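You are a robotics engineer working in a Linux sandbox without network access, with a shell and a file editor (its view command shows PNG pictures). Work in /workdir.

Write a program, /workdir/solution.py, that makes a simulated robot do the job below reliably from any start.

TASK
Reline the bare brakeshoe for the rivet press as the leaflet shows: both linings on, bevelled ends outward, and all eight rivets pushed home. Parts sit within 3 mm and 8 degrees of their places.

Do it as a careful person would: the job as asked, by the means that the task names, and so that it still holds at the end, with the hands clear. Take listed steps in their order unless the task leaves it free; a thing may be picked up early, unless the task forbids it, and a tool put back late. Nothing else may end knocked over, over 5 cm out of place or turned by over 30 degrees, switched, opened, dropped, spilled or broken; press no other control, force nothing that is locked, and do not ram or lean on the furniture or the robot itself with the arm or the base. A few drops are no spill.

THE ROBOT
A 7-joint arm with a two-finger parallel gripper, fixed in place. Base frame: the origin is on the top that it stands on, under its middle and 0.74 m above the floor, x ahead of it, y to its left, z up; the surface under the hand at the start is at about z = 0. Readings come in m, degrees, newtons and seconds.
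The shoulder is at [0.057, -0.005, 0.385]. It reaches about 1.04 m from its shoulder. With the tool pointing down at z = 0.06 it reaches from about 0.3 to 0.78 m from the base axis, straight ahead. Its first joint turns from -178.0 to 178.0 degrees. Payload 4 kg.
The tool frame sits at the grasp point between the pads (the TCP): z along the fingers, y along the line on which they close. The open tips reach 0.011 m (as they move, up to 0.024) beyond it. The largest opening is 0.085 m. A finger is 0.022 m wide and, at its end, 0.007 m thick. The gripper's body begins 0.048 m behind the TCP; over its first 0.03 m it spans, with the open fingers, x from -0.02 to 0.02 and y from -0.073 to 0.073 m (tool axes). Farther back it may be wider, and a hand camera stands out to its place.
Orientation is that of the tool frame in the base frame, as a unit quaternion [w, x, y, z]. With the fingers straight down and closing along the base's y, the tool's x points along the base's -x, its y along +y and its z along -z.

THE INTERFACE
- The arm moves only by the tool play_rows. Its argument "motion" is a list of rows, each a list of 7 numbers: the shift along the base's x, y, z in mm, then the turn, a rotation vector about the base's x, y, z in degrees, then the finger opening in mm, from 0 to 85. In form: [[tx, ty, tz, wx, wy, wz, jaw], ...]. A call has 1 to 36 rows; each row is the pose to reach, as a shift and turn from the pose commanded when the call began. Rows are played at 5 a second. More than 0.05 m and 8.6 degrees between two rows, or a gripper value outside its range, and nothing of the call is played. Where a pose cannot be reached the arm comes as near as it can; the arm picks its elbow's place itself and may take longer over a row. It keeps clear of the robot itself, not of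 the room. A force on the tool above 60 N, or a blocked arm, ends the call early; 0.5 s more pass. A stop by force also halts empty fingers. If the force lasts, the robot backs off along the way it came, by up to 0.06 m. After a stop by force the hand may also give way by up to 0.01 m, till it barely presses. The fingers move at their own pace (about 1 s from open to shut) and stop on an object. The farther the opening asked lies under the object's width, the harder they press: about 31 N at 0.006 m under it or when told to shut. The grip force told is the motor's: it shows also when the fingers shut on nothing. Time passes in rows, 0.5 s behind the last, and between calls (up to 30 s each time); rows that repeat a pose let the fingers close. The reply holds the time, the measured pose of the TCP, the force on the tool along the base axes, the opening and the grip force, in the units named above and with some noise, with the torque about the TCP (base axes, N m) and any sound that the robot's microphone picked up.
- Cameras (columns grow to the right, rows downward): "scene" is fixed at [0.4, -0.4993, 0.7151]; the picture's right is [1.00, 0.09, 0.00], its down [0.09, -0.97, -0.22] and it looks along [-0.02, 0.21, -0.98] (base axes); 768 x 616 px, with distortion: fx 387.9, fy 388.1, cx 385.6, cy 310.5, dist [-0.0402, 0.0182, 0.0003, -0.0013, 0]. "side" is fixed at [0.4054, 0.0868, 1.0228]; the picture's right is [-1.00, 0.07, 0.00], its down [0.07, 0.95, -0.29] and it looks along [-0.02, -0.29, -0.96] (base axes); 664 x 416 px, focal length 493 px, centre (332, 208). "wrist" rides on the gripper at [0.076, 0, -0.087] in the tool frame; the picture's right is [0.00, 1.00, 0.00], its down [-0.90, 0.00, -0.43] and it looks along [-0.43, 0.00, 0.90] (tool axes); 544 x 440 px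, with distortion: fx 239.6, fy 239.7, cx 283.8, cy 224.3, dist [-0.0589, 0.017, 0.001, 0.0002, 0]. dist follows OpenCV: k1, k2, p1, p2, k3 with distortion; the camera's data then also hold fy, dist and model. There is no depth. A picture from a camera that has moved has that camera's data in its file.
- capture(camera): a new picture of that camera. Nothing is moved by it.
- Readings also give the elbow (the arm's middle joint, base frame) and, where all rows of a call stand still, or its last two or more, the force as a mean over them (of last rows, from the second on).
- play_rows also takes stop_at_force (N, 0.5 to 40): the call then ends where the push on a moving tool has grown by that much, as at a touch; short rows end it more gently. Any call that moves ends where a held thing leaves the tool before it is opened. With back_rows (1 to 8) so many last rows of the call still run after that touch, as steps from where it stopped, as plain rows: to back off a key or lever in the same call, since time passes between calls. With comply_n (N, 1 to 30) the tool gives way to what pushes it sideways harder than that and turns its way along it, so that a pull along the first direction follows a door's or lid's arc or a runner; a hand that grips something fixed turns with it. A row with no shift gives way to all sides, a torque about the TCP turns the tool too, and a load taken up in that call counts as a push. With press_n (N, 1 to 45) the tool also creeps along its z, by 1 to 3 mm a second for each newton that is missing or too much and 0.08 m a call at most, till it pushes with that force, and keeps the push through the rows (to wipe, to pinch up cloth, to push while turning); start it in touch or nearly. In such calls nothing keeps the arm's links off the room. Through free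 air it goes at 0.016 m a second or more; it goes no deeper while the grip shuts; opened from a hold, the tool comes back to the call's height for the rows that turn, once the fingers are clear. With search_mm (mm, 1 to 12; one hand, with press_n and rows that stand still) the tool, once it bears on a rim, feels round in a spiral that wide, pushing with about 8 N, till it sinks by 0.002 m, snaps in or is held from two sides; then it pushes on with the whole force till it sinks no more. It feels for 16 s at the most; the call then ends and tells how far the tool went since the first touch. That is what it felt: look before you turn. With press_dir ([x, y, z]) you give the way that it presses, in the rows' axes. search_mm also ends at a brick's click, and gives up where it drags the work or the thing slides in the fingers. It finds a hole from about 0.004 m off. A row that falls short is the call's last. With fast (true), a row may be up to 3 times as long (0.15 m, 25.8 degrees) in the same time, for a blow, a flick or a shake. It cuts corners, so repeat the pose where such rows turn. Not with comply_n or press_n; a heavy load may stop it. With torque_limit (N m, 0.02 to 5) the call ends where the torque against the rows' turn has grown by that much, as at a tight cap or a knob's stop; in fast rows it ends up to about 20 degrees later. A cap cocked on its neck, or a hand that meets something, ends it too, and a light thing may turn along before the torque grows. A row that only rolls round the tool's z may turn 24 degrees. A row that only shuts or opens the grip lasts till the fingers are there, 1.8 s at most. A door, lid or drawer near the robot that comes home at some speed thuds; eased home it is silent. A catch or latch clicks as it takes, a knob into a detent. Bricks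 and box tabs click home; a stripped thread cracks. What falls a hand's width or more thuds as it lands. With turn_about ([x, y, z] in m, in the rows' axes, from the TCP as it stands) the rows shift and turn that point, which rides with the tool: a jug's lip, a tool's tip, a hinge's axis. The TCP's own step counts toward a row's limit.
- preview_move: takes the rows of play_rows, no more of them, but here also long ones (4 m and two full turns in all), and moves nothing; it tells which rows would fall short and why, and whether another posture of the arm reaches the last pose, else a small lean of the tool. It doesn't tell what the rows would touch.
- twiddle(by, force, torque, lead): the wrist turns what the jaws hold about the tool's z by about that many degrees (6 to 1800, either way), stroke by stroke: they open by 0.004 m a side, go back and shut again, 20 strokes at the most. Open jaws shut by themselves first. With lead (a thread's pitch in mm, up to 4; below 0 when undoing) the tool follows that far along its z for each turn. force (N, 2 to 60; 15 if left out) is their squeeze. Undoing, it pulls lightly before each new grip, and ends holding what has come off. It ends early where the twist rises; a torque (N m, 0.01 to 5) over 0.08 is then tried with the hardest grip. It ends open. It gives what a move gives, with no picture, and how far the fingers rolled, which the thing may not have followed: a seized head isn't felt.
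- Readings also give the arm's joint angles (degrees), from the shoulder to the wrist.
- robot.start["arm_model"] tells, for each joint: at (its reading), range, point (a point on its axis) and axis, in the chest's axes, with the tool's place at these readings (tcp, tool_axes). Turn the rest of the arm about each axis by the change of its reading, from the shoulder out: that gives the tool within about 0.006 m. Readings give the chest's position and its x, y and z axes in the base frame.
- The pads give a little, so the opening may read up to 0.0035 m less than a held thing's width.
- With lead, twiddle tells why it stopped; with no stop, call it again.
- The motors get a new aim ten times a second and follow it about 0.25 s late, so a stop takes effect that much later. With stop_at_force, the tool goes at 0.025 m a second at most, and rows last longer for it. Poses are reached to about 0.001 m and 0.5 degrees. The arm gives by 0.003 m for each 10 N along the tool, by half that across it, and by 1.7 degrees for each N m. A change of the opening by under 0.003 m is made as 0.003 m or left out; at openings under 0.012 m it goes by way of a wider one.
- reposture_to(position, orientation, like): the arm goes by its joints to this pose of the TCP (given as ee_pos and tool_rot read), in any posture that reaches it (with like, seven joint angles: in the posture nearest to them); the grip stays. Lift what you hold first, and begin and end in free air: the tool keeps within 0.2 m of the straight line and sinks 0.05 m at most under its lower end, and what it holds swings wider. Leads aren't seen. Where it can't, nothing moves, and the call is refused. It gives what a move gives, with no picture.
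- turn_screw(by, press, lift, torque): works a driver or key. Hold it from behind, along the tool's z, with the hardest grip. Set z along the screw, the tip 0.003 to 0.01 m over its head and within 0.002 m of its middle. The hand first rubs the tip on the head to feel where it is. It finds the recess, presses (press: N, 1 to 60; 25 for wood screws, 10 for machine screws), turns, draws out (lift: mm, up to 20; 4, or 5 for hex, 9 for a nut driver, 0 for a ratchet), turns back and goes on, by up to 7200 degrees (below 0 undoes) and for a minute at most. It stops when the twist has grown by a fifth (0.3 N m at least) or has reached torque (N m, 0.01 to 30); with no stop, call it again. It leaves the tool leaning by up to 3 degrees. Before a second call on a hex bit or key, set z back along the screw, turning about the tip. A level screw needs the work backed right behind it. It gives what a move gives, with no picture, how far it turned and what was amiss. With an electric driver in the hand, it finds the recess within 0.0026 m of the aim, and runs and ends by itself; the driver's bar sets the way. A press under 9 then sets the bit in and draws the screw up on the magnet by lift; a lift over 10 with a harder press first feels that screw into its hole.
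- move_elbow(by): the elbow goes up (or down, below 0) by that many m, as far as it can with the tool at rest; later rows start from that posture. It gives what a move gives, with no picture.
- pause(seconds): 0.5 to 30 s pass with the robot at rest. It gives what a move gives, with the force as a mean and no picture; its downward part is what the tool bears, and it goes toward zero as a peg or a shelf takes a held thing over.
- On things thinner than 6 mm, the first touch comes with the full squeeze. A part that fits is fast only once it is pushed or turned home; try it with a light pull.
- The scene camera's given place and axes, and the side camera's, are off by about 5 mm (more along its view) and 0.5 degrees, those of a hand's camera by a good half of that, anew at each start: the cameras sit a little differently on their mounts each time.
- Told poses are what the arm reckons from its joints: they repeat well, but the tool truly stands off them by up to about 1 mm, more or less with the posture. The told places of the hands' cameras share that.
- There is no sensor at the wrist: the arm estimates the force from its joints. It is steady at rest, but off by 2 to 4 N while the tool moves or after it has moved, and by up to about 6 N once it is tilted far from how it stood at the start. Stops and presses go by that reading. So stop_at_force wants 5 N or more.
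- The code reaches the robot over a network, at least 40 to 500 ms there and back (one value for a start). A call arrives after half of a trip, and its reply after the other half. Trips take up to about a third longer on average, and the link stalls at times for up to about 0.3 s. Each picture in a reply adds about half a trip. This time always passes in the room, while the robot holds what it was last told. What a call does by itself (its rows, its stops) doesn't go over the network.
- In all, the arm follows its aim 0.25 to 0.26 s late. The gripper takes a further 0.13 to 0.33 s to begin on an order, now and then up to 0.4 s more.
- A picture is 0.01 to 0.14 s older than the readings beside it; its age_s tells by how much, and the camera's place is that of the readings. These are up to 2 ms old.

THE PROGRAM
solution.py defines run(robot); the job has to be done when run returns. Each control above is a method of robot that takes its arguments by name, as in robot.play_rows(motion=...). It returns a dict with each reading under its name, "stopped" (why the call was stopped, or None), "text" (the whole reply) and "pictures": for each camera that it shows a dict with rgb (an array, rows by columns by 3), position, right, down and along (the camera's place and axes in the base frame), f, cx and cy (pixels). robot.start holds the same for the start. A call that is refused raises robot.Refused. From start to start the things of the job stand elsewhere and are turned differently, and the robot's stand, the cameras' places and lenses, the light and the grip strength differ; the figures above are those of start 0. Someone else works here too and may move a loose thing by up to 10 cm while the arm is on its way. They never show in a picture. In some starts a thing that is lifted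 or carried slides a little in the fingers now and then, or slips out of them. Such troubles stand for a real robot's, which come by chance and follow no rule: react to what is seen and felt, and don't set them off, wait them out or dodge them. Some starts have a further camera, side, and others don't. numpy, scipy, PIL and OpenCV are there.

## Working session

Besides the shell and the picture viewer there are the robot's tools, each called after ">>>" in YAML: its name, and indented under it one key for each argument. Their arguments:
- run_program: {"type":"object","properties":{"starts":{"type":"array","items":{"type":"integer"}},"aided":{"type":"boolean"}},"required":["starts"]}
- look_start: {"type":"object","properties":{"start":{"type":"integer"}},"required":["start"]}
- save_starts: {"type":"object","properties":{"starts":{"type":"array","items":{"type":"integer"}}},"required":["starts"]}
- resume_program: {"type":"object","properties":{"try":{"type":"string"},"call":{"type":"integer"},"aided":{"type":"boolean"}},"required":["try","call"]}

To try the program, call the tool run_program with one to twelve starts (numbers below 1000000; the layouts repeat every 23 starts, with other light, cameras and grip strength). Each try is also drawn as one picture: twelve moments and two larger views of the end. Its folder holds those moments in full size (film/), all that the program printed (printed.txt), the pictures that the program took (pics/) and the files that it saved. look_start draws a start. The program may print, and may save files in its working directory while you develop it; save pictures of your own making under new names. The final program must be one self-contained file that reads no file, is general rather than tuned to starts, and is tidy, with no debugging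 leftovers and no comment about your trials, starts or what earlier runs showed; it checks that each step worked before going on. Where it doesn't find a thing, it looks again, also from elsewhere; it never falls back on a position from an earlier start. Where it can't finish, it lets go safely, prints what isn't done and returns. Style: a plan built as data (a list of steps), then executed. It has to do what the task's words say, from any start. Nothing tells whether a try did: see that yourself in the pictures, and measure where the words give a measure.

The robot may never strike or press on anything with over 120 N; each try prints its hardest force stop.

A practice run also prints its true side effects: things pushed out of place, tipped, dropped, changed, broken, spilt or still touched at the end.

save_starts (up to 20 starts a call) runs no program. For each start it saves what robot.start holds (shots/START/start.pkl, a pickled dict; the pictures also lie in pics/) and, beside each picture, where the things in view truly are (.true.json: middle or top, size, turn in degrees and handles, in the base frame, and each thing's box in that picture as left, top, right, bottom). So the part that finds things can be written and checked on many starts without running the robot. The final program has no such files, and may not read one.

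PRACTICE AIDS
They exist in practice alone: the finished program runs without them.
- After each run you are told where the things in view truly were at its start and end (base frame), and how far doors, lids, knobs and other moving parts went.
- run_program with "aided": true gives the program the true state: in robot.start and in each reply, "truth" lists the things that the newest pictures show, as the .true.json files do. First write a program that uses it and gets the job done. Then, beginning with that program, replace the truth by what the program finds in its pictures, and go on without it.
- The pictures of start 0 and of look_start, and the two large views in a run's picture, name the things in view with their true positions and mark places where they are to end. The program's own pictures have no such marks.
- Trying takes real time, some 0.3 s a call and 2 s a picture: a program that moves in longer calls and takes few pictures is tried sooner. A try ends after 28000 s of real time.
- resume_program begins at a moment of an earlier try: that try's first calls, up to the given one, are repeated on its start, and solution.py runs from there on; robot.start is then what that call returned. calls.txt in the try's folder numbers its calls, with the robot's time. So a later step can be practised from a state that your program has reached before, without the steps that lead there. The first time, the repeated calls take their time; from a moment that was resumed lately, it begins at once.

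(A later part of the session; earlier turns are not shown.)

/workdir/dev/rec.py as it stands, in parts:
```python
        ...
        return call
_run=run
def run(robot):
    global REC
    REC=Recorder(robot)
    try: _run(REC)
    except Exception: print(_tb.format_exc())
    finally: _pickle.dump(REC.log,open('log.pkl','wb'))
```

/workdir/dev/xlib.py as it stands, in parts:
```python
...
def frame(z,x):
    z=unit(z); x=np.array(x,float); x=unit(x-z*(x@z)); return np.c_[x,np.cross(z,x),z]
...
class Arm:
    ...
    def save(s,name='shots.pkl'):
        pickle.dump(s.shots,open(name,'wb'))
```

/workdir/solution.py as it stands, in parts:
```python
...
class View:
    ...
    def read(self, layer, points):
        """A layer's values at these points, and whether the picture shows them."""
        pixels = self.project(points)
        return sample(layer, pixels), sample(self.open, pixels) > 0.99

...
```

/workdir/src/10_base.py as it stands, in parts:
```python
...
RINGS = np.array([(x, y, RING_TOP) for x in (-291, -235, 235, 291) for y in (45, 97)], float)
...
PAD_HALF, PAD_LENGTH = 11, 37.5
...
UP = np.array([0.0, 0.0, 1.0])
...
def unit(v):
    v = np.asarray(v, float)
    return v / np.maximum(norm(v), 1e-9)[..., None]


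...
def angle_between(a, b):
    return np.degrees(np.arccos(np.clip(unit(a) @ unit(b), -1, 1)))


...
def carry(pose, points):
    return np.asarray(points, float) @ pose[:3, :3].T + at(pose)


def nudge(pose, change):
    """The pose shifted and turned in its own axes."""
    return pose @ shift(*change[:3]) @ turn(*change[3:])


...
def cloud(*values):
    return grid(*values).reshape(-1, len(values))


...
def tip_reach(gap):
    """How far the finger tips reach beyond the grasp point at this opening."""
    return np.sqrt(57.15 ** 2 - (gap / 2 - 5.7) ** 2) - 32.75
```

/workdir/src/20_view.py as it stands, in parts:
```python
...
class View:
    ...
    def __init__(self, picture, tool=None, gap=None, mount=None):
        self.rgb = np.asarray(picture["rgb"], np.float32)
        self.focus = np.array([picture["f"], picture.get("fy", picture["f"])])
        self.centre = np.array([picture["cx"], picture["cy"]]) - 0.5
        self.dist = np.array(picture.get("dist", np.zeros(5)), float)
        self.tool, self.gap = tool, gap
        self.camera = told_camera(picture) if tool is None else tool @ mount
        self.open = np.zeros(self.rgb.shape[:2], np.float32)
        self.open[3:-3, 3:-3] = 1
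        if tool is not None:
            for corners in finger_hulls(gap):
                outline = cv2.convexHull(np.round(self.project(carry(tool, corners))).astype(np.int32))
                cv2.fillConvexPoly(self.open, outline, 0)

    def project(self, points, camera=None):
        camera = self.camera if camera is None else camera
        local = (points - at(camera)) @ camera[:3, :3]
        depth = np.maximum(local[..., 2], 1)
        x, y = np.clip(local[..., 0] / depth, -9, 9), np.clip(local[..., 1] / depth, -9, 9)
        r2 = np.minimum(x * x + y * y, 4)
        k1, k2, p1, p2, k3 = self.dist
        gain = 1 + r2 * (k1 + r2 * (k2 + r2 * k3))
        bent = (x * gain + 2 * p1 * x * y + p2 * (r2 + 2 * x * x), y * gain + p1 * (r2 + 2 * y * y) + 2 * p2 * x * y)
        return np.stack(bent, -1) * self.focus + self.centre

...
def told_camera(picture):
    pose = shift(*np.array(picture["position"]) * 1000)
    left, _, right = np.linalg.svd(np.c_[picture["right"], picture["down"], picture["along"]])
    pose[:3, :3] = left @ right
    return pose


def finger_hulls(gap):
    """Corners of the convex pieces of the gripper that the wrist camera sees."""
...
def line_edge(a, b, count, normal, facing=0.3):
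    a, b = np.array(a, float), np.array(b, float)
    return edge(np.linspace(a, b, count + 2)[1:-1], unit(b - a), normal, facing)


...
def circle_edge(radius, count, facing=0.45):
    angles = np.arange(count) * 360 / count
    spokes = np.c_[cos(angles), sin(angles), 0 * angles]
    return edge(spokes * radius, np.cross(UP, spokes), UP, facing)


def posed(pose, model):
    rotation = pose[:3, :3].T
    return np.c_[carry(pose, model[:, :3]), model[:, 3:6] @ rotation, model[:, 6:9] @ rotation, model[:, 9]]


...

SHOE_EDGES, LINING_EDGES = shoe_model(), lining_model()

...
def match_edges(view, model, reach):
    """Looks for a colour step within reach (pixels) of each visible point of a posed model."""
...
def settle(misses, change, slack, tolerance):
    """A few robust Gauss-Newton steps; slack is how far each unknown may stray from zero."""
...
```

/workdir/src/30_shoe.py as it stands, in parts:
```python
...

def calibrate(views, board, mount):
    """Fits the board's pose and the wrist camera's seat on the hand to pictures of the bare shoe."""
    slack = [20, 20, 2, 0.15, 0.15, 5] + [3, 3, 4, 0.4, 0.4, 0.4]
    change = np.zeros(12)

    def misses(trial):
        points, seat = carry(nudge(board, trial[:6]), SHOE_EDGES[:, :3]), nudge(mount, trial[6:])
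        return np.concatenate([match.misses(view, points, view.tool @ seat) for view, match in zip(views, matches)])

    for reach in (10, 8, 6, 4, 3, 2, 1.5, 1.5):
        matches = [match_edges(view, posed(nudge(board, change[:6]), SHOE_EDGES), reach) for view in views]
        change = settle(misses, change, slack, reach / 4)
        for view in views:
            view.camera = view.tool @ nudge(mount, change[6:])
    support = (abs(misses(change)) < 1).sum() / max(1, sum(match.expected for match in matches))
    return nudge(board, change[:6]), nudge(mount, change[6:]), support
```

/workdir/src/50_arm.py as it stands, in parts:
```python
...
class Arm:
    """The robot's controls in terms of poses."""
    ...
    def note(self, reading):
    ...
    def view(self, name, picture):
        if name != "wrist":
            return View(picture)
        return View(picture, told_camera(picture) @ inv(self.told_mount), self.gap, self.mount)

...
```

>>> run_program:
  starts: [3,16]
  aided: true

```text
start 3: the program ran to its end; ended at 47 s after 46 calls; force stops 0; side effects: none; picture: runs/006_start3/film.png
truly, at the start (base frame, m): brake lining middle [0.241, 0.513, 0.023], turned -104.0 degrees; lining rivet middle [0.416, 0.54, 0.024], turned -63.0 degrees; lining rivet middle [0.442, 0.502, 0.024], turned -139.0 degrees; lining rivet middle [0.378, 0.613, 0.024], turned 180.0 degrees; lining rivet middle [0.343, 0.649, 0.012], turned 94.0 degrees; brake lining middle [0.23, 0.016, 0.023], turned -90.0 degrees; lining rivet middle [0.458, -0.02, 0.005], turned 53.0 degrees; lining rivet middle [0.45, 0.015, 0.012], turned 4.0 degrees; lining rivet middle [0.334, 0.007, 0.024], turned -137.0 degrees; lining rivet middle [0.324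, -0.053, 0.024], turned 19.0 degrees; lining leaflet middle [0.582, 0.293, 0.133], turned -90.0 degrees; bare brakeshoe middle [0.265, 0.28, 0.054], turned -90.0 degrees; lining board middle [0.305, 0.28, 0.011], turned -90.0 degrees
truly, at the end (base frame, m): brake lining middle [0.241, 0.513, 0.023], turned -104.0 degrees; lining rivet middle [0.416, 0.54, 0.024], turned -63.0 degrees; lining rivet middle [0.442, 0.502, 0.024], turned -139.0 degrees; lining rivet middle [0.378, 0.613, 0.024], turned 180.0 degrees; lining rivet middle [0.343, 0.649, 0.012], turned 94.0 degrees; brake lining middle [0.23, 0.016, 0.023], turned -90.0 degrees; lining rivet middle [0.458, -0.02, 0.005], turned 53.0 degrees; lining rivet middle [0.45, 0.015, 0.012], turned 4.0 degrees; lining rivet middle [0.334, 0.007, 0.024], turned -137.0 degrees; lining rivet middle [0.324, -0.053, 0.024], turned 19.0 degrees; bare brakeshoe middle [0.265, 0.28, 0.054], turned -90.0 degrees; lining board middle [0.305, 0.28, 0.011], turned -90.0 degrees; lining leaflet middle [0.582, 0.293, 0.133], turned -90.0 degrees
guess [270. 282.   0.] -90.00000000000001
True 80 7 [340.1 248.7 263.3] [ 36.  22.   0. 108.   0.  54. 114.] [ 31.  22.  -6. 108.  -6.  54. 116.]
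fit [266.1 280.2  -1.8] -89.9024481988702 0.8743965543087447
True 80 11 [266.7 305.6 186. ] [ 58.  30.   0. 115.   0.  39.  32.] [ 68.  30.  13. 115.  -6.  40.  39.]
True 80 15 [247.7 279.5 176.6] [ 53.  28.   0. 123.   0.  33. -53.] [ 77.  30.  32. 124. -32.  38. -21.]
True 80 10 [258.2 274.9 184. ] [  54.   27.    0.  121.    0.   36. -113.] [ 90.  35.  52. 122. -39.  46. -72.]
True 80 11 [206.9 279.5 169.6] [ 82.  27.   0. 136.   0.  25. -82.] [127.  42.  67. 138. -55.  24. -19.]
cal [265.3 279.   -0.3] -90.01933168896821 0.9093725793958172 [-2.1  0.3 -1.1] [0.  0.7 1.3]
True 80 13 [227.6  64.2 148.4] [  41.   32.    0.  138.    0.   33. -112.] [ 89.  58.  77. 140. -48.  52. -45.]
True 80 6 [370.1  32.  146.4] [ 18.  34.   0. 123.   0.  35. -91.] [ 63.  56.  72. 125. -51.  52. -33.]
True 80 7 [335.7  82.6 107.8] [  52.   52.    0.  120.    0.   49. -107.] [ 96.  80.  71. 122. -45.  50. -56.]
True 80 10 [333.6  59.1 128. ] [  46.   40.    0.  139.    0.   32. -158.] [ 95.  75.  81. 140. -74.  42. -75.]
True 80 16 [201.7 563.7 163. ] [  76.   50.    0.   75.    0.   55. -106.] [105.  64.  64.  76. -57.  74. -69.]
True 80 6 [338.  584.2 151.2] [ 67.  61.   0.  53.   0.  68. -82.] [ 88.  71.  62.  54. -51.  79. -57.]
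True 80 7 [316.4 523.4 134.6] [ 66.  44.   0. 109.   0.  -4. -89.] [  96.   53.   47.  110. -100.   29.   -3.]
True 80 6 [273.2 561.8 117.4] [  87.   56.    0.   89.    0.   42. -107.] [123.  80.  75.  91. -59.  42. -66.]

start 16: the program ran to its end; ended at 44 s after 46 calls; force stops 0; side effects: none; picture: runs/006_start16/film.png
truly, at the start (base frame, m): brake lining middle [0.133, 0.713, 0.017], turned 162.0 degrees; lining rivet middle [0.307, 0.693, 0.024], turned 127.0 degrees; lining rivet middle [0.4, 0.746, 0.012], turned 139.0 degrees; lining rivet middle [0.231, 0.711, 0.024], turned -113.0 degrees; lining rivet middle [0.233, 0.68, 0.024], turned -155.0 degrees; brake lining middle [0.18, 0.166, 0.023], turned -90.0 degrees; lining rivet middle [0.377, 0.104, 0.024], turned -155.0 degrees; lining rivet middle [0.306, 0.065, 0.012], turned -130.0 degrees; lining rivet middle [0.33, 0.168, 0.024], turned -103.0 degrees; lining rivet middle [0.269, 0.12, 0.024], turned 143.0 degrees; bare brakeshoe middle [0.215, 0.43, 0.054], turned -90.0 degrees; lining board middle [0.255, 0.43, 0.011], turned -90.0 degrees
truly, at the end (base frame, m): brake lining middle [0.133, 0.713, 0.017], turned 162.0 degrees; lining rivet middle [0.307, 0.693, 0.024], turned 127.0 degrees; lining rivet middle [0.4, 0.746, 0.012], turned 139.0 degrees; lining rivet middle [0.231, 0.711, 0.024], turned -113.0 degrees; lining rivet middle [0.233, 0.68, 0.024], turned -155.0 degrees; brake lining middle [0.18, 0.166, 0.023], turned -90.0 degrees; lining rivet middle [0.377, 0.104, 0.024], turned -155.0 degrees; lining rivet middle [0.33, 0.168, 0.024], turned -103.0 degrees; lining rivet middle [0.269, 0.12, 0.024], turned 143.0 degrees; bare brakeshoe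 middle [0.215, 0.43, 0.054], turned -90.0 degrees; lining board middle [0.255, 0.43, 0.011], turned -90.0 degrees; lining leaflet middle [0.53, 0.569, 0.133], turned -90.0 degrees
guess [214. 426.   0.] -90.00000000000001
True 80 8 [289.8 408.9 262.8] [ 56.  32.   0.  91.   0.  61. 109.] [ 54.  32.  -3.  91.  -7.  60. 112.]
fit [215.7 428.4  -1.8] -90.2301099121121 0.8845958799220401
True 80 13 [216.4 454.7 185.6] [72. 40.  0. 92.  0. 52. 18.] [ 84.  41.  20.  92. -14.  53.  30.]
True 80 15 [198.2 428.3 176.3] [ 69.  37.   0. 102.   0.  43. -69.] [ 95.  42.  40. 103. -38.  52. -36.]
True 80 10 [208.6 422.8 183.7] [  70.   37.    0.  100.    0.   47. -129.] [104.  48.  57. 102. -46.  61. -88.]
True 80 11 [157.5 428.4 169.6] [ 91.  37.   0. 109.   0.  39. -91.] [126.  48.  54. 110. -28.  38. -61.]
cal [215.5 429.8  -0.9] -89.9783332533502 0.9262422360248447 [-0.1 -0.3 -0.8] [ 0.1  3.  -1.5]
True 80 9 [152.3 191.6 156.8] [ 72.  28.   0. 136.   0.  30. -99.] [115.  40.  62. 138. -41.  42. -47.]
True 80 6 [294.  159.6 150.3] [ 43.  28.   0. 134.   0.  21. -72.] [ 81.  38.  54. 136. -47.  30. -19.]
True 80 7 [270.3 216.9 116.6] [ 71.  50.   0. 112.   0.  54. -94.] [110.  68.  62. 114. -31.  54. -55.]
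True 80 6 [230.  184.1 111.5] [  91.   49.    0.  137.    0.   38. -121.] [132.  68.  61. 139. -52.  24. -63.]
True 120 16 [146.6 692.4 161.1] [ 84.  61.   0.  52.   0.  59. -86.] [101.  67.  51.  54. -48.  69. -63.]
True 80 9 [301.4 689.8 148.7] [ 70.  65.   0.  46.   0.  59. -26.] [ 83.  68.  42.  47. -46.  66.  -8.]
True 80 7 [277.9 632.9 110.7] [ 70.  54.   0. 103.   0. -19. -31.] [  94.   60.   37.  104. -135.   33.   84.]
True 80 6 [223.4 650.9 114.4] [ 87.  57.   0.  80.   0.  33. -41.] [  83.   58.   -6.   80. -124.  -36.   95.]
```

```bash
cd /workdir; python3 - <<'E'
p='dev/rec.py'; s=open(p).read()
s=s.replace("_run=run\n","""_run=run
_print=print; _lines=[]
def print(*a,**k): _lines.append('[%d] '%(sum(l[0]!='mark' for l in REC.log)-1)+' '.join(map(str,a))) if 'REC' in globals() else _print(*a,**k)
""").replace("finally: _pickle","finally: open('notes.txt','w').write('\\n'.join(_lines)+'\\n'); _pickle").replace("except Exception: print(_tb.format_exc())","except Exception: print(_tb.format_exc()); _print('CRASH',_tb.format_exc()[-300:])")
open(p,'w').write(s)
E
cat src/[1-5]*.py dev/e3.py dev/rec.py > solution.py
```

```text
(no output)
```

>>> run_program:
  starts: [0,1,4,7,10,12,19,21]
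  aided: true

```text
start 0: the program ran to its end; ended at 48 s after 46 calls; force stops 0; side effects: none; picture: runs/007_start0/film.png
truly, at the start (base frame, m): brake lining middle [0.614, -0.159, 0.017], turned -129.0 degrees; lining rivet middle [0.674, -0.388, 0.024], turned 78.0 degrees; lining rivet middle [0.67, -0.344, 0.024], turned 144.0 degrees; lining rivet middle [0.636, -0.388, 0.024], turned 35.0 degrees; lining rivet middle [0.63, -0.417, 0.024], turned -113.0 degrees; brake lining middle [0.116, -0.23, 0.023], turned 180.0 degrees; lining rivet middle [0.083, -0.392, 0.024], turned -156.0 degrees; lining rivet middle [0.053, -0.421, 0.024], turned -154.0 degrees; lining rivet middle [0.03, -0.26, 0.024], turned -104.0 degrees; lining rivet middle [0.093, -0.327, 0.024], turned 99.0 degrees; bare brakeshoe middle [0.38, -0.265, 0.054], turned 180.0 degrees; lining board middle [0.38, -0.305, 0.011], turned 180.0 degrees; lining leaflet middle [0.402, -0.577, 0.133], turned 179.0 degrees
truly, at the end (base frame, m): brake lining middle [0.614, -0.159, 0.017], turned -129.0 degrees; lining rivet middle [0.674, -0.388, 0.024], turned 78.0 degrees; lining rivet middle [0.67, -0.344, 0.024], turned 144.0 degrees; lining rivet middle [0.636, -0.388, 0.024], turned 35.0 degrees; lining rivet middle [0.63, -0.417, 0.024], turned -113.0 degrees; brake lining middle [0.116, -0.23, 0.023], turned 180.0 degrees; lining rivet middle [0.083, -0.392, 0.024], turned -156.0 degrees; lining rivet middle [0.053, -0.421, 0.024], turned -154.0 degrees; lining rivet middle [0.03, -0.26, 0.024], turned -104.0 degrees; lining rivet middle [0.093, -0.327, 0.024], turned 99.0 degrees; bare brakeshoe middle [0.38, -0.265, 0.054], turned 180.0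 degrees; lining board middle [0.38, -0.305, 0.011], turned 180.0 degrees; lining leaflet middle [0.402, -0.577, 0.133], turned 179.0 degrees

start 1: the program ran to its end; ended at 51 s after 46 calls; force stops 0; side effects: none; picture: runs/007_start1/film.png
truly, at the start (base frame, m): brake lining middle [0.614, 0.339, 0.02], turned -15.0 degrees; lining rivet middle [0.771, 0.155, 0.024], turned 6.0 degrees; lining rivet middle [0.77, 0.286, 0.012], turned -36.0 degrees; lining rivet middle [0.708, 0.289, 0.024], turned -115.0 degrees; lining rivet middle [0.74, 0.189, 0.024], turned -94.0 degrees; brake lining middle [0.218, -0.089, 0.023], turned -125.0 degrees; lining rivet middle [0.384, -0.244, 0.024], turned -53.0 degrees; lining rivet middle [0.399, -0.197, 0.024], turned -146.0 degrees; lining rivet middle [0.303, -0.118, 0.024], turned 91.0 degrees; lining rivet middle [0.351, -0.225, 0.024], turned 105.0 degrees; lining leaflet middle [0.756, -0.049, 0.133], turned -136.0 degrees; bare brakeshoe middle [0.456, 0.081, 0.054], turned -135.0 degrees; lining board middle [0.484, 0.053, 0.011], turned -135.0 degrees
truly, at the end (base frame, m): brake lining middle [0.614, 0.339, 0.02], turned -15.0 degrees; lining rivet middle [0.771, 0.155, 0.024], turned 6.0 degrees; lining rivet middle [0.77, 0.286, 0.012], turned -36.0 degrees; lining rivet middle [0.708, 0.289, 0.024], turned -115.0 degrees; lining rivet middle [0.74, 0.189, 0.024], turned -94.0 degrees; brake lining middle [0.218, -0.089, 0.023], turned -125.0 degrees; lining rivet middle [0.384, -0.244, 0.024], turned -53.0 degrees; lining rivet middle [0.303, -0.118, 0.024], turned 91.0 degrees; lining rivet middle [0.351, -0.225, 0.024], turned 105.0 degrees; bare brakeshoe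 middle [0.456, 0.081, 0.054], turned -135.0 degrees; lining board middle [0.484, 0.053, 0.011], turned -135.0 degrees; lining leaflet middle [0.756, -0.049, 0.133], turned -136.0 degrees

start 4: the program ran to its end; ended at 47 s after 46 calls; force stops 0; side effects: none; picture: runs/007_start4/film.png
truly, at the start (base frame, m): brake lining middle [0.139, 0.443, 0.017], turned 51.0 degrees; lining rivet middle [0.295, 0.675, 0.024], turned -86.0 degrees; lining rivet middle [0.46, 0.673, 0.005], turned 98.0 degrees; lining rivet middle [0.355, 0.661, 0.024], turned 10.0 degrees; lining rivet middle [0.283, 0.635, 0.024], turned -118.0 degrees; brake lining middle [0.23, 0.066, 0.023], turned -90.0 degrees; lining rivet middle [0.452, 0.005, 0.012], turned -60.0 degrees; lining rivet middle [0.329, 0.107, 0.024], turned 51.0 degrees; lining rivet middle [0.441, 0.098, 0.024], turned -108.0 degrees; lining rivet middle [0.358, -0.039, 0.012], turned 39.0 degrees; lining leaflet middle [0.576, 0.329, 0.133], turned -89.0 degrees; bare brakeshoe middle [0.265, 0.33, 0.054], turned -90.0 degrees; lining board middle [0.305, 0.33, 0.011], turned -90.0 degrees
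truly, at the end (base frame, m): brake lining middle [0.139, 0.443, 0.017], turned 51.0 degrees; lining rivet middle [0.295, 0.675, 0.024], turned -86.0 degrees; lining rivet middle [0.46, 0.673, 0.005], turned 98.0 degrees; lining rivet middle [0.355, 0.661, 0.024], turned 10.0 degrees; lining rivet middle [0.283, 0.635, 0.024], turned -118.0 degrees; brake lining middle [0.23, 0.066, 0.023], turned -90.0 degrees; lining rivet middle [0.452, 0.005, 0.012], turned -60.0 degrees; lining rivet middle [0.329, 0.107, 0.024], turned 51.0 degrees; lining rivet middle [0.441, 0.098, 0.024], turned -108.0 degrees; lining rivet middle [0.358, -0.039, 0.012], turned 39.0 degrees; bare brakeshoe middle [0.265, 0.33, 0.054], turned -90.0 degrees; lining board middle [0.305, 0.33, 0.011], turned -90.0 degrees; lining leaflet middle [0.576, 0.329, 0.133], turned -89.0 degrees

start 7: the program ran to its end; ended at 55 s after 46 calls; force stops 0; side effects: none; picture: runs/007_start7/film.png
truly, at the start (base frame, m): brake lining middle [0.219, 0.626, 0.019], turned -134.0 degrees; lining rivet middle [0.331, 0.535, 0.024], turned -52.0 degrees; lining rivet middle [0.346, 0.601, 0.024], turned -128.0 degrees; lining rivet middle [0.414, 0.546, 0.024], turned -112.0 degrees; lining rivet middle [0.384, 0.59, 0.024], turned -81.0 degrees; brake lining middle [0.23, 0.016, 0.023], turned -90.0 degrees; lining rivet middle [0.393, 0.038, 0.024], turned 166.0 degrees; lining rivet middle [0.374, -0.065, 0.024], turned 79.0 degrees; lining rivet middle [0.329, -0.094, 0.005], turned -151.0 degrees; lining rivet middle [0.262, -0.079, 0.024], turned 87.0 degrees; bare brakeshoe middle [0.265, 0.28, 0.054], turned -90.0 degrees; lining board middle [0.305, 0.28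, 0.011], turned -90.0 degrees
truly, at the end (base frame, m): brake lining middle [0.219, 0.626, 0.019], turned -134.0 degrees; lining rivet middle [0.331, 0.535, 0.024], turned -52.0 degrees; lining rivet middle [0.346, 0.601, 0.024], turned -128.0 degrees; lining rivet middle [0.414, 0.546, 0.024], turned -112.0 degrees; lining rivet middle [0.384, 0.59, 0.024], turned -81.0 degrees; brake lining middle [0.23, 0.016, 0.023], turned -90.0 degrees; lining rivet middle [0.393, 0.038, 0.024], turned 166.0 degrees; lining rivet middle [0.374, -0.065, 0.024], turned 79.0 degrees; lining rivet middle [0.329, -0.094, 0.005], turned -151.0 degrees; lining rivet middle [0.262, -0.079, 0.024], turned 87.0 degrees; bare brakeshoe middle [0.265, 0.28, 0.054], turned -90.0 degrees; lining board middle [0.305, 0.28, 0.011], turned -90.0 degrees; lining leaflet middle [0.565, 0.234, 0.133], turned -88.0 degrees

start 10: the program ran to its end; ended at 45 s after 46 calls; force stops 0; side effects: none; picture: runs/007_start10/film.png
truly, at the start (base frame, m): brake lining middle [0.235, 0.683, 0.022], turned -33.0 degrees; lining rivet middle [0.418, 0.591, 0.024], turned 111.0 degrees; lining rivet middle [0.417, 0.635, 0.024], turned 109.0 degrees; lining rivet middle [0.424, 0.689, 0.024], turned 71.0 degrees; lining rivet middle [0.413, 0.558, 0.024], turned -64.0 degrees; brake lining middle [0.21, 0.06, 0.023], turned 95.0 degrees; lining rivet middle [0.365, -0.04, 0.012], turned -55.0 degrees; lining rivet middle [0.436, 0.094, 0.024], turned 48.0 degrees; lining rivet middle [0.332, -0.036, 0.012], turned -60.0 degrees; lining rivet middle [0.275, 0.072, 0.024], turned 48.0 degrees; bare brakeshoe middle [0.265, 0.33, 0.054], turned -90.0 degrees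; lining board middle [0.305, 0.33, 0.011], turned -90.0 degrees
truly, at the end (base frame, m): brake lining middle [0.235, 0.683, 0.022], turned -33.0 degrees; lining rivet middle [0.418, 0.591, 0.024], turned 111.0 degrees; lining rivet middle [0.417, 0.635, 0.024], turned 109.0 degrees; lining rivet middle [0.424, 0.689, 0.024], turned 71.0 degrees; lining rivet middle [0.413, 0.558, 0.024], turned -64.0 degrees; brake lining middle [0.21, 0.06, 0.023], turned 95.0 degrees; lining rivet middle [0.365, -0.04, 0.012], turned -55.0 degrees; lining rivet middle [0.436, 0.094, 0.024], turned 48.0 degrees; lining rivet middle [0.332, -0.036, 0.012], turned -60.0 degrees; lining rivet middle [0.275, 0.072, 0.024], turned 48.0 degrees; bare brakeshoe middle [0.265, 0.33, 0.054], turned -90.0 degrees; lining board middle [0.305, 0.33, 0.011], turned -90.0 degrees; lining leaflet middle [0.56, 0.363, 0.133], turned -90.0 degrees

start 12: the program ran to its end; ended at 51 s after 46 calls; force stops 0; side effects: none; picture: runs/007_start12/film.png
truly, at the start (base frame, m): brake lining middle [0.153, 0.561, 0.017], turned 117.0 degrees; lining rivet middle [0.379, 0.602, 0.024], turned 141.0 degrees; lining rivet middle [0.272, 0.603, 0.024], turned -152.0 degrees; lining rivet middle [0.357, 0.651, 0.005], turned 169.0 degrees; lining rivet middle [0.334, 0.603, 0.024], turned 145.0 degrees; brake lining middle [0.23, 0.016, 0.023], turned -90.0 degrees; lining rivet middle [0.405, 0.039, 0.024], turned -47.0 degrees; lining rivet middle [0.335, 0.021, 0.024], turned 158.0 degrees; lining rivet middle [0.404, -0.057, 0.024], turned 146.0 degrees; lining rivet middle [0.331, -0.07, 0.024], turned -178.0 degrees; bare brakeshoe middle [0.265, 0.28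, 0.054], turned -90.0 degrees; lining board middle [0.305, 0.28, 0.011], turned -90.0 degrees; lining leaflet middle [0.567, 0.293, 0.133], turned -90.0 degrees
truly, at the end (base frame, m): brake lining middle [0.153, 0.561, 0.017], turned 117.0 degrees; lining rivet middle [0.379, 0.602, 0.024], turned 141.0 degrees; lining rivet middle [0.272, 0.603, 0.024], turned -152.0 degrees; lining rivet middle [0.357, 0.651, 0.005], turned 169.0 degrees; lining rivet middle [0.334, 0.603, 0.024], turned 145.0 degrees; brake lining middle [0.23, 0.016, 0.023], turned -90.0 degrees; lining rivet middle [0.405, 0.039, 0.024], turned -47.0 degrees; lining rivet middle [0.335, 0.021, 0.024], turned 158.0 degrees; lining rivet middle [0.404, -0.057, 0.024], turned 146.0 degrees; lining rivet middle [0.331, -0.07, 0.024], turned -178.0 degrees; bare brakeshoe middle [0.265, 0.28, 0.054], turned -90.0 degrees; lining board middle [0.305, 0.28, 0.011], turned -90.0 degrees; lining leaflet middle [0.567, 0.293, 0.133], turned -90.0 degrees

start 19: the program ran to its end; ended at 44 s after 46 calls; force stops 0; side effects: none; picture: runs/007_start19/film.png
truly, at the start (base frame, m): brake lining middle [0.255, 0.614, 0.023], turned 37.0 degrees; lining rivet middle [0.296, 0.518, 0.024], turned 67.0 degrees; lining rivet middle [0.328, 0.522, 0.024], turned -5.0 degrees; lining rivet middle [0.458, 0.51, 0.005], turned -101.0 degrees; lining rivet middle [0.407, 0.627, 0.024], turned -179.0 degrees; brake lining middle [0.23, 0.016, 0.023], turned -90.0 degrees; lining rivet middle [0.396, -0.013, 0.024], turned -10.0 degrees; lining rivet middle [0.389, 0.043, 0.024], turned -22.0 degrees; lining rivet middle [0.346, 0.001, 0.024], turned 144.0 degrees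; lining rivet middle [0.433, 0.001, 0.024], turned -158.0 degrees; bare brakeshoe middle [0.265, 0.28, 0.054], turned -90.0 degrees; lining board middle [0.305, 0.28, 0.011], turned -90.0 degrees; lining leaflet middle [0.58, 0.28, 0.133], turned -90.0 degrees
truly, at the end (base frame, m): brake lining middle [0.255, 0.614, 0.023], turned 37.0 degrees; lining rivet middle [0.296, 0.518, 0.024], turned 67.0 degrees; lining rivet middle [0.328, 0.522, 0.024], turned -5.0 degrees; lining rivet middle [0.458, 0.51, 0.005], turned -101.0 degrees; lining rivet middle [0.407, 0.627, 0.024], turned -179.0 degrees; brake lining middle [0.23, 0.016, 0.023], turned -90.0 degrees; lining rivet middle [0.396, -0.013, 0.024], turned -10.0 degrees; lining rivet middle [0.389, 0.043, 0.024], turned -22.0 degrees; lining rivet middle [0.346, 0.001, 0.024], turned 144.0 degrees; lining rivet middle [0.433, 0.001, 0.024], turned -158.0 degrees; bare brakeshoe middle [0.265, 0.28, 0.054], turned -90.0 degrees; lining board middle [0.305, 0.28, 0.011], turned -90.0 degrees; lining leaflet middle [0.58, 0.28, 0.133], turned -90.0 degrees

start 21: the program ran to its end; ended at 48 s after 46 calls; force stops 0; side effects: none; picture: runs/007_start21/film.png
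truly, at the start (base frame, m): brake lining middle [0.167, 0.536, 0.018], turned 51.0 degrees; lining rivet middle [0.407, 0.571, 0.024], turned -22.0 degrees; lining rivet middle [0.302, 0.535, 0.024], turned -171.0 degrees; lining rivet middle [0.436, 0.514, 0.024], turned -148.0 degrees; lining rivet middle [0.315, 0.6, 0.024], turned -153.0 degrees; brake lining middle [0.23, 0.016, 0.023], turned -90.0 degrees; lining rivet middle [0.384, 0.053, 0.024], turned -39.0 degrees; lining rivet middle [0.424, -0.027, 0.024], turned 113.0 degrees; lining rivet middle [0.401, -0.084, 0.012], turned -143.0 degrees; lining rivet middle [0.342, -0.038, 0.024], turned 47.0 degrees; bare brakeshoe middle [0.265, 0.28, 0.054], turned -90.0 degrees; lining board middle [0.305, 0.28, 0.011], turned -90.0 degrees
truly, at the end (base frame, m): brake lining middle [0.167, 0.536, 0.018], turned 51.0 degrees; lining rivet middle [0.407, 0.571, 0.024], turned -22.0 degrees; lining rivet middle [0.302, 0.535, 0.024], turned -171.0 degrees; lining rivet middle [0.436, 0.514, 0.024], turned -148.0 degrees; lining rivet middle [0.315, 0.6, 0.024], turned -153.0 degrees; brake lining middle [0.23, 0.016, 0.023], turned -90.0 degrees; lining rivet middle [0.384, 0.053, 0.024], turned -39.0 degrees; lining rivet middle [0.424, -0.027, 0.024], turned 113.0 degrees; lining rivet middle [0.401, -0.084, 0.012], turned -143.0 degrees; lining rivet middle [0.342, -0.038, 0.024], turned 47.0 degrees; bare brakeshoe middle [0.265, 0.28, 0.054], turned -90.0 degrees; lining board middle [0.305, 0.28, 0.011], turned -90.0 degrees; lining leaflet middle [0.581, 0.272, 0.133], turned -90.0 degrees
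```

```bash
cd /workdir; grep -v '\] True\|guess' runs/007*/notes.txt | cut -c10-220
```

```text
start0/notes.txt:[3] fit [ 379.3 -265.5   -5.5] 179.95375931639282 0.884331814520001
start0/notes.txt:[15] cal [ 380.9 -264.6   -0.4] -179.99199554778767 0.9249226006191951 [ 1.6  1.6 -4.7] [-1.7 -2.8 -1.1]
start1/notes.txt:[3] fit [459.6  81.4   4.1] -135.02020755400864 0.8835746505935952
start1/notes.txt:[15] cal [455.9  79.9  -0.7] -134.96022023894292 0.9104938271604939 [-2.2 -1.1  4.9] [ 0.1 -2.4 -1.7]
start10/notes.txt:[3] fit [266.2 331.2  -4. ] -89.7246974304434 0.8781802763231487
start10/notes.txt:[15] cal [266.4 329.1  -0.2] -89.83932310539343 0.9156999226604795 [-1.8  3.2 -3. ] [ 1.3 -0.4  0.8]
start12/notes.txt:[3] fit [268.8 284.5   1.8] -89.608509851222 0.8749650869985846
start12/notes.txt:[15] cal [266.8 281.6  -1.6] -89.74673882115356 0.9026275115919629 [-3.7 -1.6  3.9] [-0.1 -0.1  1.6]
start19/notes.txt:[3] fit [264.2 282.1  -5.3] -90.19541284697885 0.86404258774367
start19/notes.txt:[15] cal [264.4 279.5  -0.7] -90.18638932752255 0.9057187017001546 [-0.3  2.  -4.1] [-1.1 -2.7 -1.3]
start21/notes.txt:[3] fit [260.7 279.1  -9.2] -89.72652138517543 0.8514234318137323
start21/notes.txt:[15] cal [263.4 280.3  -2. ] -90.20510264985766 0.8967391304347826 [ 1.8  1.8 -7.1] [-3.8 -0.3  4.2]
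start4/notes.txt:[3] fit [265.8 333.6  -2.7] -89.62695549068827 0.8700899289672848
start4/notes.txt:[15] cal [264.2 329.7  -0.4] -90.01497806748613 0.9104938271604939 [-3.6  1.1 -1.8] [-0.  -2.4  3.2]
start7/notes.txt:[3] fit [261.9 278.2   3.8] -90.4314850984107 0.875200235731171
start7/notes.txt:[15] cal [264.4 280.5  -0.3] -90.0716542237874 0.9246894409937888 [ 1.6 -1.5  4.1] [-2.1  4.1 -2.6]
```

```bash
cd /workdir; cat > dev/ld.py <<'E'
import sys,glob,pickle,time
exec(''.join(open(f).read() for f in sorted(glob.glob('/workdir/src/*.py'))))
from PIL import Image
np.set_printoptions(precision=2, suppress=True, linewidth=170)
def unpic(p): return {**p,'rgb':cv2.imdecode(p['png'],1)}
class Log:
    def __init__(s,d):
        s.name=d.rstrip('/').split('/')[-1]; s.log=pickle.load(open(d+'/log.pkl','rb')); st=s.log[0][2]; st['pictures']={k:unpic(v) for k,v in st['pictures'].items()}
        class R: start=st
        s.arm=A=Arm(R); s.truth=st.get('truth'); s.views=[]; tag=''; n=0; truth=s.truth; s.marks=[]
        for name,kw,r in s.log:
            if name=='mark' and kw['tag']=='cal': s.board=kw['board']; A.mount=kw['mount']
        for name,kw,r in s.log[1:]:
            if name=='mark': tag=kw['tag']; s.marks.append((n,kw)); continue
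            n+=1; truth=r.get('truth') or truth
            if 'ee_pos' in r: A.note(r)
            if name=='capture':
                v=A.view(kw['camera'],unpic(r['pictures'][kw['camera']])); v.tag=tag; v.n=n; v.truth=truth; s.views.append(v); tag=''
        s.end=truth
    def tagged(s,t): return [v for v in s.views if v.tag.startswith(t)]
    def at(s,n): return min(s.views,key=lambda v:abs(v.n-n))
    def things(s,n): return [t for t in s.truth if n in t['name']]
SURV=sorted(glob.glob('/workdir/runs/00[67]_*'))
def pack(ims,out,W=1900):
    x=y=h=0;pos=[]
    for im in ims:
        if x+im.shape[1]>W: x=0;y+=h;h=0
        pos.append((x,y));x+=im.shape[1];h=max(h,im.shape[0])
    M=Image.new('RGB',(max(p[0]+im.shape[1] for p,im in zip(pos,ims)),y+h))
    for p,im in zip(pos,ims): M.paste(Image.fromarray(np.clip(im,0,255).astype(np.uint8)),p)
    M.save(out)
def crop(v,P,h,scale,layer=None,pts=()):
    u=np.round(v.project(np.array(P,float))); im=v.rgb if layer is None else np.dstack([layer]*3).astype(np.float32)
    im=cv2.resize(cv2.getRectSubPix(im,(2*h+1,2*h+1),(float(u[0]),float(u[1]))),None,fx=scale,fy=scale,interpolation=cv2.INTER_CUBIC)
    im=np.ascontiguousarray(np.clip(im,0,255).astype(np.uint8))
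    for Q,col in zip(pts,((0,255,0),(255,0,0),(0,100,255))):
        for a in v.project(Q): cv2.circle(im,tuple((((a-u+h+.5)*scale-.5)*16).astype(int).tolist()),10,col,-1,cv2.LINE_AA,4)
    return im
E
cat > dev/t2.py <<'E'
exec(open('dev/ld.py').read())
# where the pad's lit side face lies, for the camera seat found from the shoe alone
out={}
for d in SURV:
    L=Log(d)
    for v in L.tagged('shoe')[-1:]+L.tagged('jaw'):
        h=v.gap/2; t=tip_reach(v.gap); row=[]
        for sd in(-1,1):
            for a,b,dv in(((11,sd*(h+1),t-3),(11,sd*(h+1),t-34),(0,sd,0)),((11,sd*(h+7),t-3),(11,sd*(h+7),t-34),(0,sd,0)),((11,sd*(h+2),t),(11,sd*(h+6),t),(0,0,1)),((11,sd*(h+2),t-37.5),(11,sd*(h+6),t-37.5),(0,0,1))):
                m=posed(v.tool,line_edge(a,b,8,(1,0,0),0)); v.open[:]=1; mt=match_edges(v,m,2.5)
                e0=mt.misses(v,m[:,:3]); e1=mt.misses(v,m[:,:3]+v.tool[:3,:3]@dv); row.append(np.median(e0/(e0-e1)) if len(e0) else np.nan)
        out.setdefault(round(v.gap/8)*8,[]).append(row+[v.gap])
for g,r in out.items(): print(g,np.nanmedian(r,0),np.nanstd(r,0))
print(np.array(out[88]))
ims=[]
for d in SURV[::2]:
    L=Log(d)
    for v,sd in((L.tagged('survey1')[2],1),(L.tagged('survey-1')[1],-1)): ims.append(crop(v,carry(L.board,(295*sd,100,20)),125,1.5))
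pack(ims,'view/a.png')
E
python3 dev/t2.py
```

```text
88 [ 0.43 -0.03 -0.41  0.08  0.21 -0.38 -0.41  0.05 85.25] [0.42 0.67 1.81 0.55 0.61 0.61 1.22 0.41 0.08]
56 [ 0.39 -0.25 -0.03  0.03  0.23 -0.54 -0.69  0.14 56.4 ] [0.39 0.59 1.5  0.47 0.58 0.56 1.27 0.61 0.09]
24 [ 0.24 -0.19  0.15  0.09  0.26 -0.51  0.31 -0.24 24.4 ] [0.47 0.54 1.66 0.63 0.53 0.52 1.65 0.62 0.07]
0 [-0.53 -0.55  0.97 -0.26 -0.32 -0.65  0.59 -0.1   0.  ] [0.38 0.44 1.44 0.69 0.51 0.4  1.38 0.75 0.  ]
[[ 0.5  -0.41  1.82 -0.27 -0.19 -1.11 -0.4  -0.18 85.3 ]
 [ 0.36  1.23 -0.6   0.33  0.19 -0.56  0.38  0.51 85.1 ]
 [-0.06 -0.97  2.48 -0.92  0.23 -0.73  0.66 -0.93 85.3 ]
 [-0.2   0.55 -0.41 -0.41 -0.12 -0.97 -0.89 -0.4  85.1 ]
 [ 0.32 -0.7  -1.01   nan -0.88 -0.23 -1.85  0.42 85.3 ]
 [-0.15 -1.01 -2.23  0.08  1.28  0.48 -2.05 -0.07 85.2 ]
 [ 0.75 -0.13  2.03  0.11  0.33 -0.52  0.36  0.42 85.3 ]
 [ 0.52  0.06 -2.28  1.19  1.11  0.57 -1.89  0.04 85.2 ]
 [ 1.12  0.36   nan -0.03  0.52 -0.22 -0.41  0.05 85.3 ]
 [ 0.85  0.14  2.13  0.3  -0.2   0.65  1.89  0.15 85.2 ]]
```

View /workdir/view/a.png

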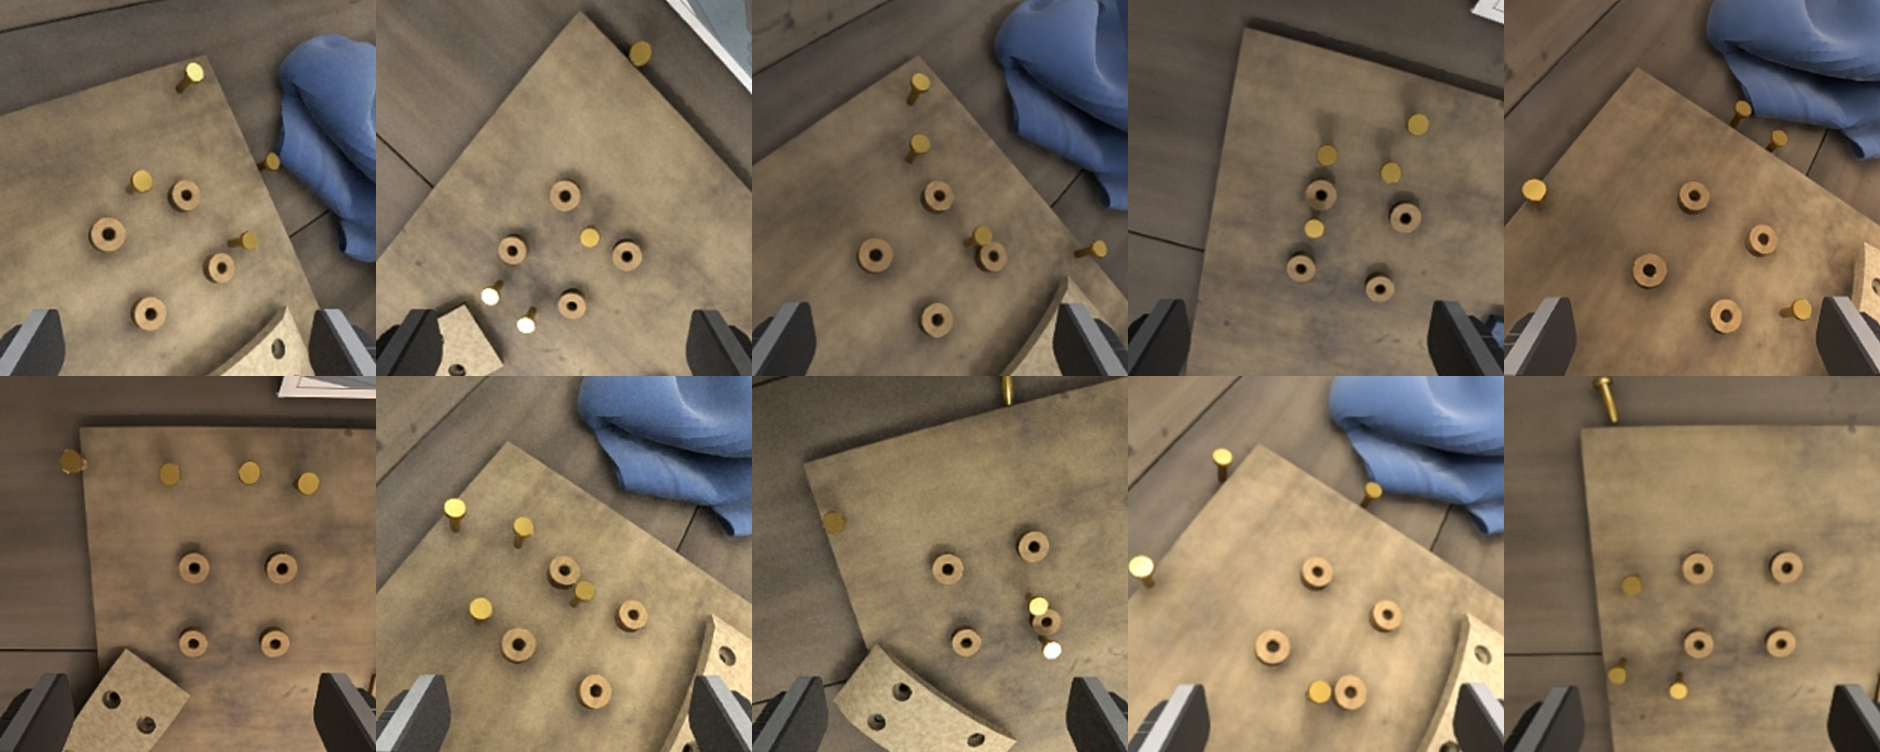

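```bash
cd /workdir; rm view/a.png; python3 - <<'E'
p='src/20_view.py'; s=open(p).read()
s=s.replace('''SHOE_EDGES, LINING_EDGES =''','''def pad_model(gap):
    """The pale side faces of the two finger pads, in the tool's frame."""
    tip, edges = tip_reach(gap), []
    for side in (-1, 1):
        inner, outer = side * (gap / 2 + 1.3), side * (gap / 2 + 6.7)
        edges += [line_edge((PAD_HALF, y, tip), (PAD_HALF, y, tip - PAD_LENGTH), 14, (1, 0, 0)) for y in (inner, outer)]
        edges += [line_edge((PAD_HALF, inner, z), (PAD_HALF, outer, z), 5, (1, 0, 0)) for z in (tip, tip - PAD_LENGTH)]
    return np.vstack(edges)


SHOE_EDGES, LINING_EDGES =''')
open(p,'w').write(s)
p='src/30_shoe.py'; s=open(p).read()
s=s[:s.index('def calibrate')]+'''def calibrate(views, board, mount):
    """Fits the board's pose and the wrist camera's seat on the hand to the bare shoe and the finger pads."""
    slack = [20, 20, 2, 0.15, 0.15, 5] + [3, 3, 5, 0.4, 0.4, 0.4]
    pads = [posed(view.tool, pad_model(view.gap)) for view in views]
    change = np.zeros(12)

    def models(trial):
        shoe = posed(nudge(board, trial[:6]), SHOE_EDGES)
        return [np.vstack([shoe, pad]) if reach < 4 else shoe for pad in pads]

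    def misses(trial):
        return np.concatenate([match.misses(view, model[:, :3], view.tool @ nudge(mount, trial[6:]))
                               for view, model, match in zip(views, models(trial), matches)])

    for reach in (12, 10, 8, 6, 4, 3, 3, 2, 1.5, 1.5):
        matches = [match_edges(view, model, reach) for view, model in zip(views, models(change))]
        change = settle(misses, change, slack, reach / 4)
        for view in views:
            view.seat(nudge(mount, change[6:]))
    support = (abs(misses(change)) < 1).sum() / max(1, sum(match.expected for match in matches))
    return nudge(board, change[:6]), nudge(mount, change[6:]), support


'''
open(p,'w').write(s)
p='src/20_view.py'; s=open(p).read()
a=s.index("        self.camera = told_camera(picture) if"); b=s.index("    def project")
s=s[:a]+'''        self.camera = told_camera(picture)
        self.open = np.zeros(self.rgb.shape[:2], np.float32)
        self.open[3:-3, 3:-3] = 1
        if tool is not None:
            self.seat(mount)

    def seat(self, mount):
        """Places the camera on the hand, and blanks what the gripper hides."""
        self.camera = self.tool @ mount
        self.open[3:-3, 3:-3] = 1
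        for corners in finger_hulls(self.gap):
            self.blank(self.open, carry(self.tool, corners))

    def blank(self, layer, corners):
        cv2.fillConvexPoly(layer, cv2.convexHull(np.round(self.project(corners)).astype(np.int32)), 0)

'''+s[b:]
open(p,'w').write(s)
p='dev/ld.py'; s=open(p).read()
s=s.replace("        s.end=truth\n","""        s.end=truth
        if s.name[:3] in('006','007'):
            s.board,A.mount,s.sup=calibrate(s.tagged('shoe')+s.tagged('jaw')[:2],s.board,A.told_mount)
            for v in s.views: v.seat(A.mount)
""")
open(p,'w').write(s)
E
sed -i 's/    change = np.zeros(12)$/    change = np.zeros(12)\n    for view in views:\n        view.seat(mount)/' src/30_shoe.py
cat > dev/t3.py <<'E'
exec(open('dev/ld.py').read())
D={}
for d in SURV:
    L=Log(d); ref=[]
    for v in L.tagged('survey'):
        im=cv2.GaussianBlur(v.rgb,(0,0),.8); lg=np.log(im+8); F=np.dstack([lg[...,1]-lg[...,2],lg[...,0]-lg[...,1],lg[...,1]])
        def get(P):
            f,ok=v.read(F,P); return f[ok]
        b=get(carry(L.board,cloud(np.r_[-350:-170:7,170:350:7],np.r_[-90:170:7],(12,)))); m=np.median(b,0); ref.append(m)
        add=lambda k,P:D.setdefault(k,[]).append(get(P)-m)
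        D.setdefault('board',[]).append(b-m)
        add('table',carry(L.board,cloud(np.r_[-440:-390:7],np.r_[-90:170:7],(0,))))
        for r in RINGS:
            add('ring',carry(L.board,r+circle_edge(6.5,8)[:,:3])); add('ringhole',carry(L.board,r[None]))
            c=carry(L.board,r); u=unit((at(v.camera)-c)*[1,1,0])
            if angle_between(at(v.camera)-c,UP)>25: add('ringside',(c+u*9.7-4.5*UP)[None])
        for t in L.things('brake lin'): add('lining',np.array(t['centre'])*1000+cloud((-9,0,9),(-9,0,9),(10,)))
        for t in L.things('rivet'):
            c=np.array(t['centre'])*1000
            if t['tilt']==0:
                add('head',(c+11*UP)[None])
                if angle_between(at(v.camera)-c,UP)>28: add('shank',(c-6*UP)[None])
            else: add('lying',c[None])
    print(L.name,round(L.sup,2),at(L.board),np.mean(ref,0),np.std(ref,0))
for k,f in D.items():
    f=np.vstack(f); print(k,len(f),*[np.percentile(f[:,j],(2,15,50,85,98)) for j in range(3)])
E
python3 dev/t3.py
```

```text
006_start16 0.93 [215.44 429.77  -1.01] [0.21 0.12 4.99] [0.01 0.   0.05]
006_start3 0.92 [265.2  278.96  -0.27] [0.27 0.14 4.94] [0.01 0.01 0.06]
007_start0 0.93 [ 380.92 -264.62   -0.3 ] [0.2  0.13 4.64] [0.01 0.   0.09]
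007_start1 0.93 [455.91  79.82  -0.68] [0.23 0.11 4.91] [0.   0.   0.06]
007_start10 0.92 [266.4  329.1   -0.22] [0.28 0.2  4.78] [0.01 0.   0.1 ]
007_start12 0.92 [266.69 281.62  -1.67] [0.2  0.09 4.85] [0.01 0.01 0.18]
007_start19 0.92 [264.37 279.44  -0.45] [0.26 0.13 4.98] [0.01 0.   0.07]
007_start21 0.92 [263.52 280.33  -1.32] [0.22 0.16 5.2 ] [0.01 0.   0.09]
007_start4 0.92 [264.25 329.69  -0.38] [0.26 0.15 5.04] [0.01 0.   0.1 ]
007_start7 0.93 [264.45 280.51  -0.48] [0.24 0.11 4.93] [0.01 0.   0.08]
board 67203 [-0.05 -0.02  0.    0.02  0.12] [-0.04 -0.01  0.    0.01  0.06] [-0.5  -0.17  0.    0.15  0.42]
table 10138 [-0.1  -0.08 -0.06 -0.05 -0.02] [-0.04 -0.02 -0.01 -0.    0.01] [-0.55 -0.38 -0.22 -0.1   0.11]
ring 2493 [0.07 0.09 0.11 0.12 0.14] [-0.01  0.05  0.06  0.07  0.08] [-0.12  0.05  0.13  0.2   0.27]
ringhole 311 [0.01 0.08 0.17 0.28 0.4 ] [0.03 0.07 0.11 0.17 0.24] [-2.24 -1.8  -1.41 -1.05 -0.72]
ringside 60 [0.05 0.12 0.16 0.22 0.26] [0.03 0.07 0.09 0.12 0.15] [-1.09 -0.91 -0.63 -0.38 -0.2 ]
lining 456 [-0.11 -0.03 -0.02 -0.01 -0.  ] [-0.13 -0.04 -0.03 -0.02 -0.01] [0.2  0.25 0.35 0.46 0.57]
head 271 [-0.22  0.26  0.46  0.49  0.51] [-0.16 -0.09  0.05  0.08  0.1 ] [-0.4  -0.22  0.17  0.43  0.63]
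shank 129 [0.12 0.32 0.41 0.49 0.55] [0.05 0.12 0.14 0.17 0.18] [-1.2  -0.93 -0.69 -0.51 -0.39]
lying 18 [0.09 0.19 0.28 0.43 0.49] [-0.05 -0.    0.03  0.07  0.09] [-0.24 -0.13  0.17  0.33  0.38]
```

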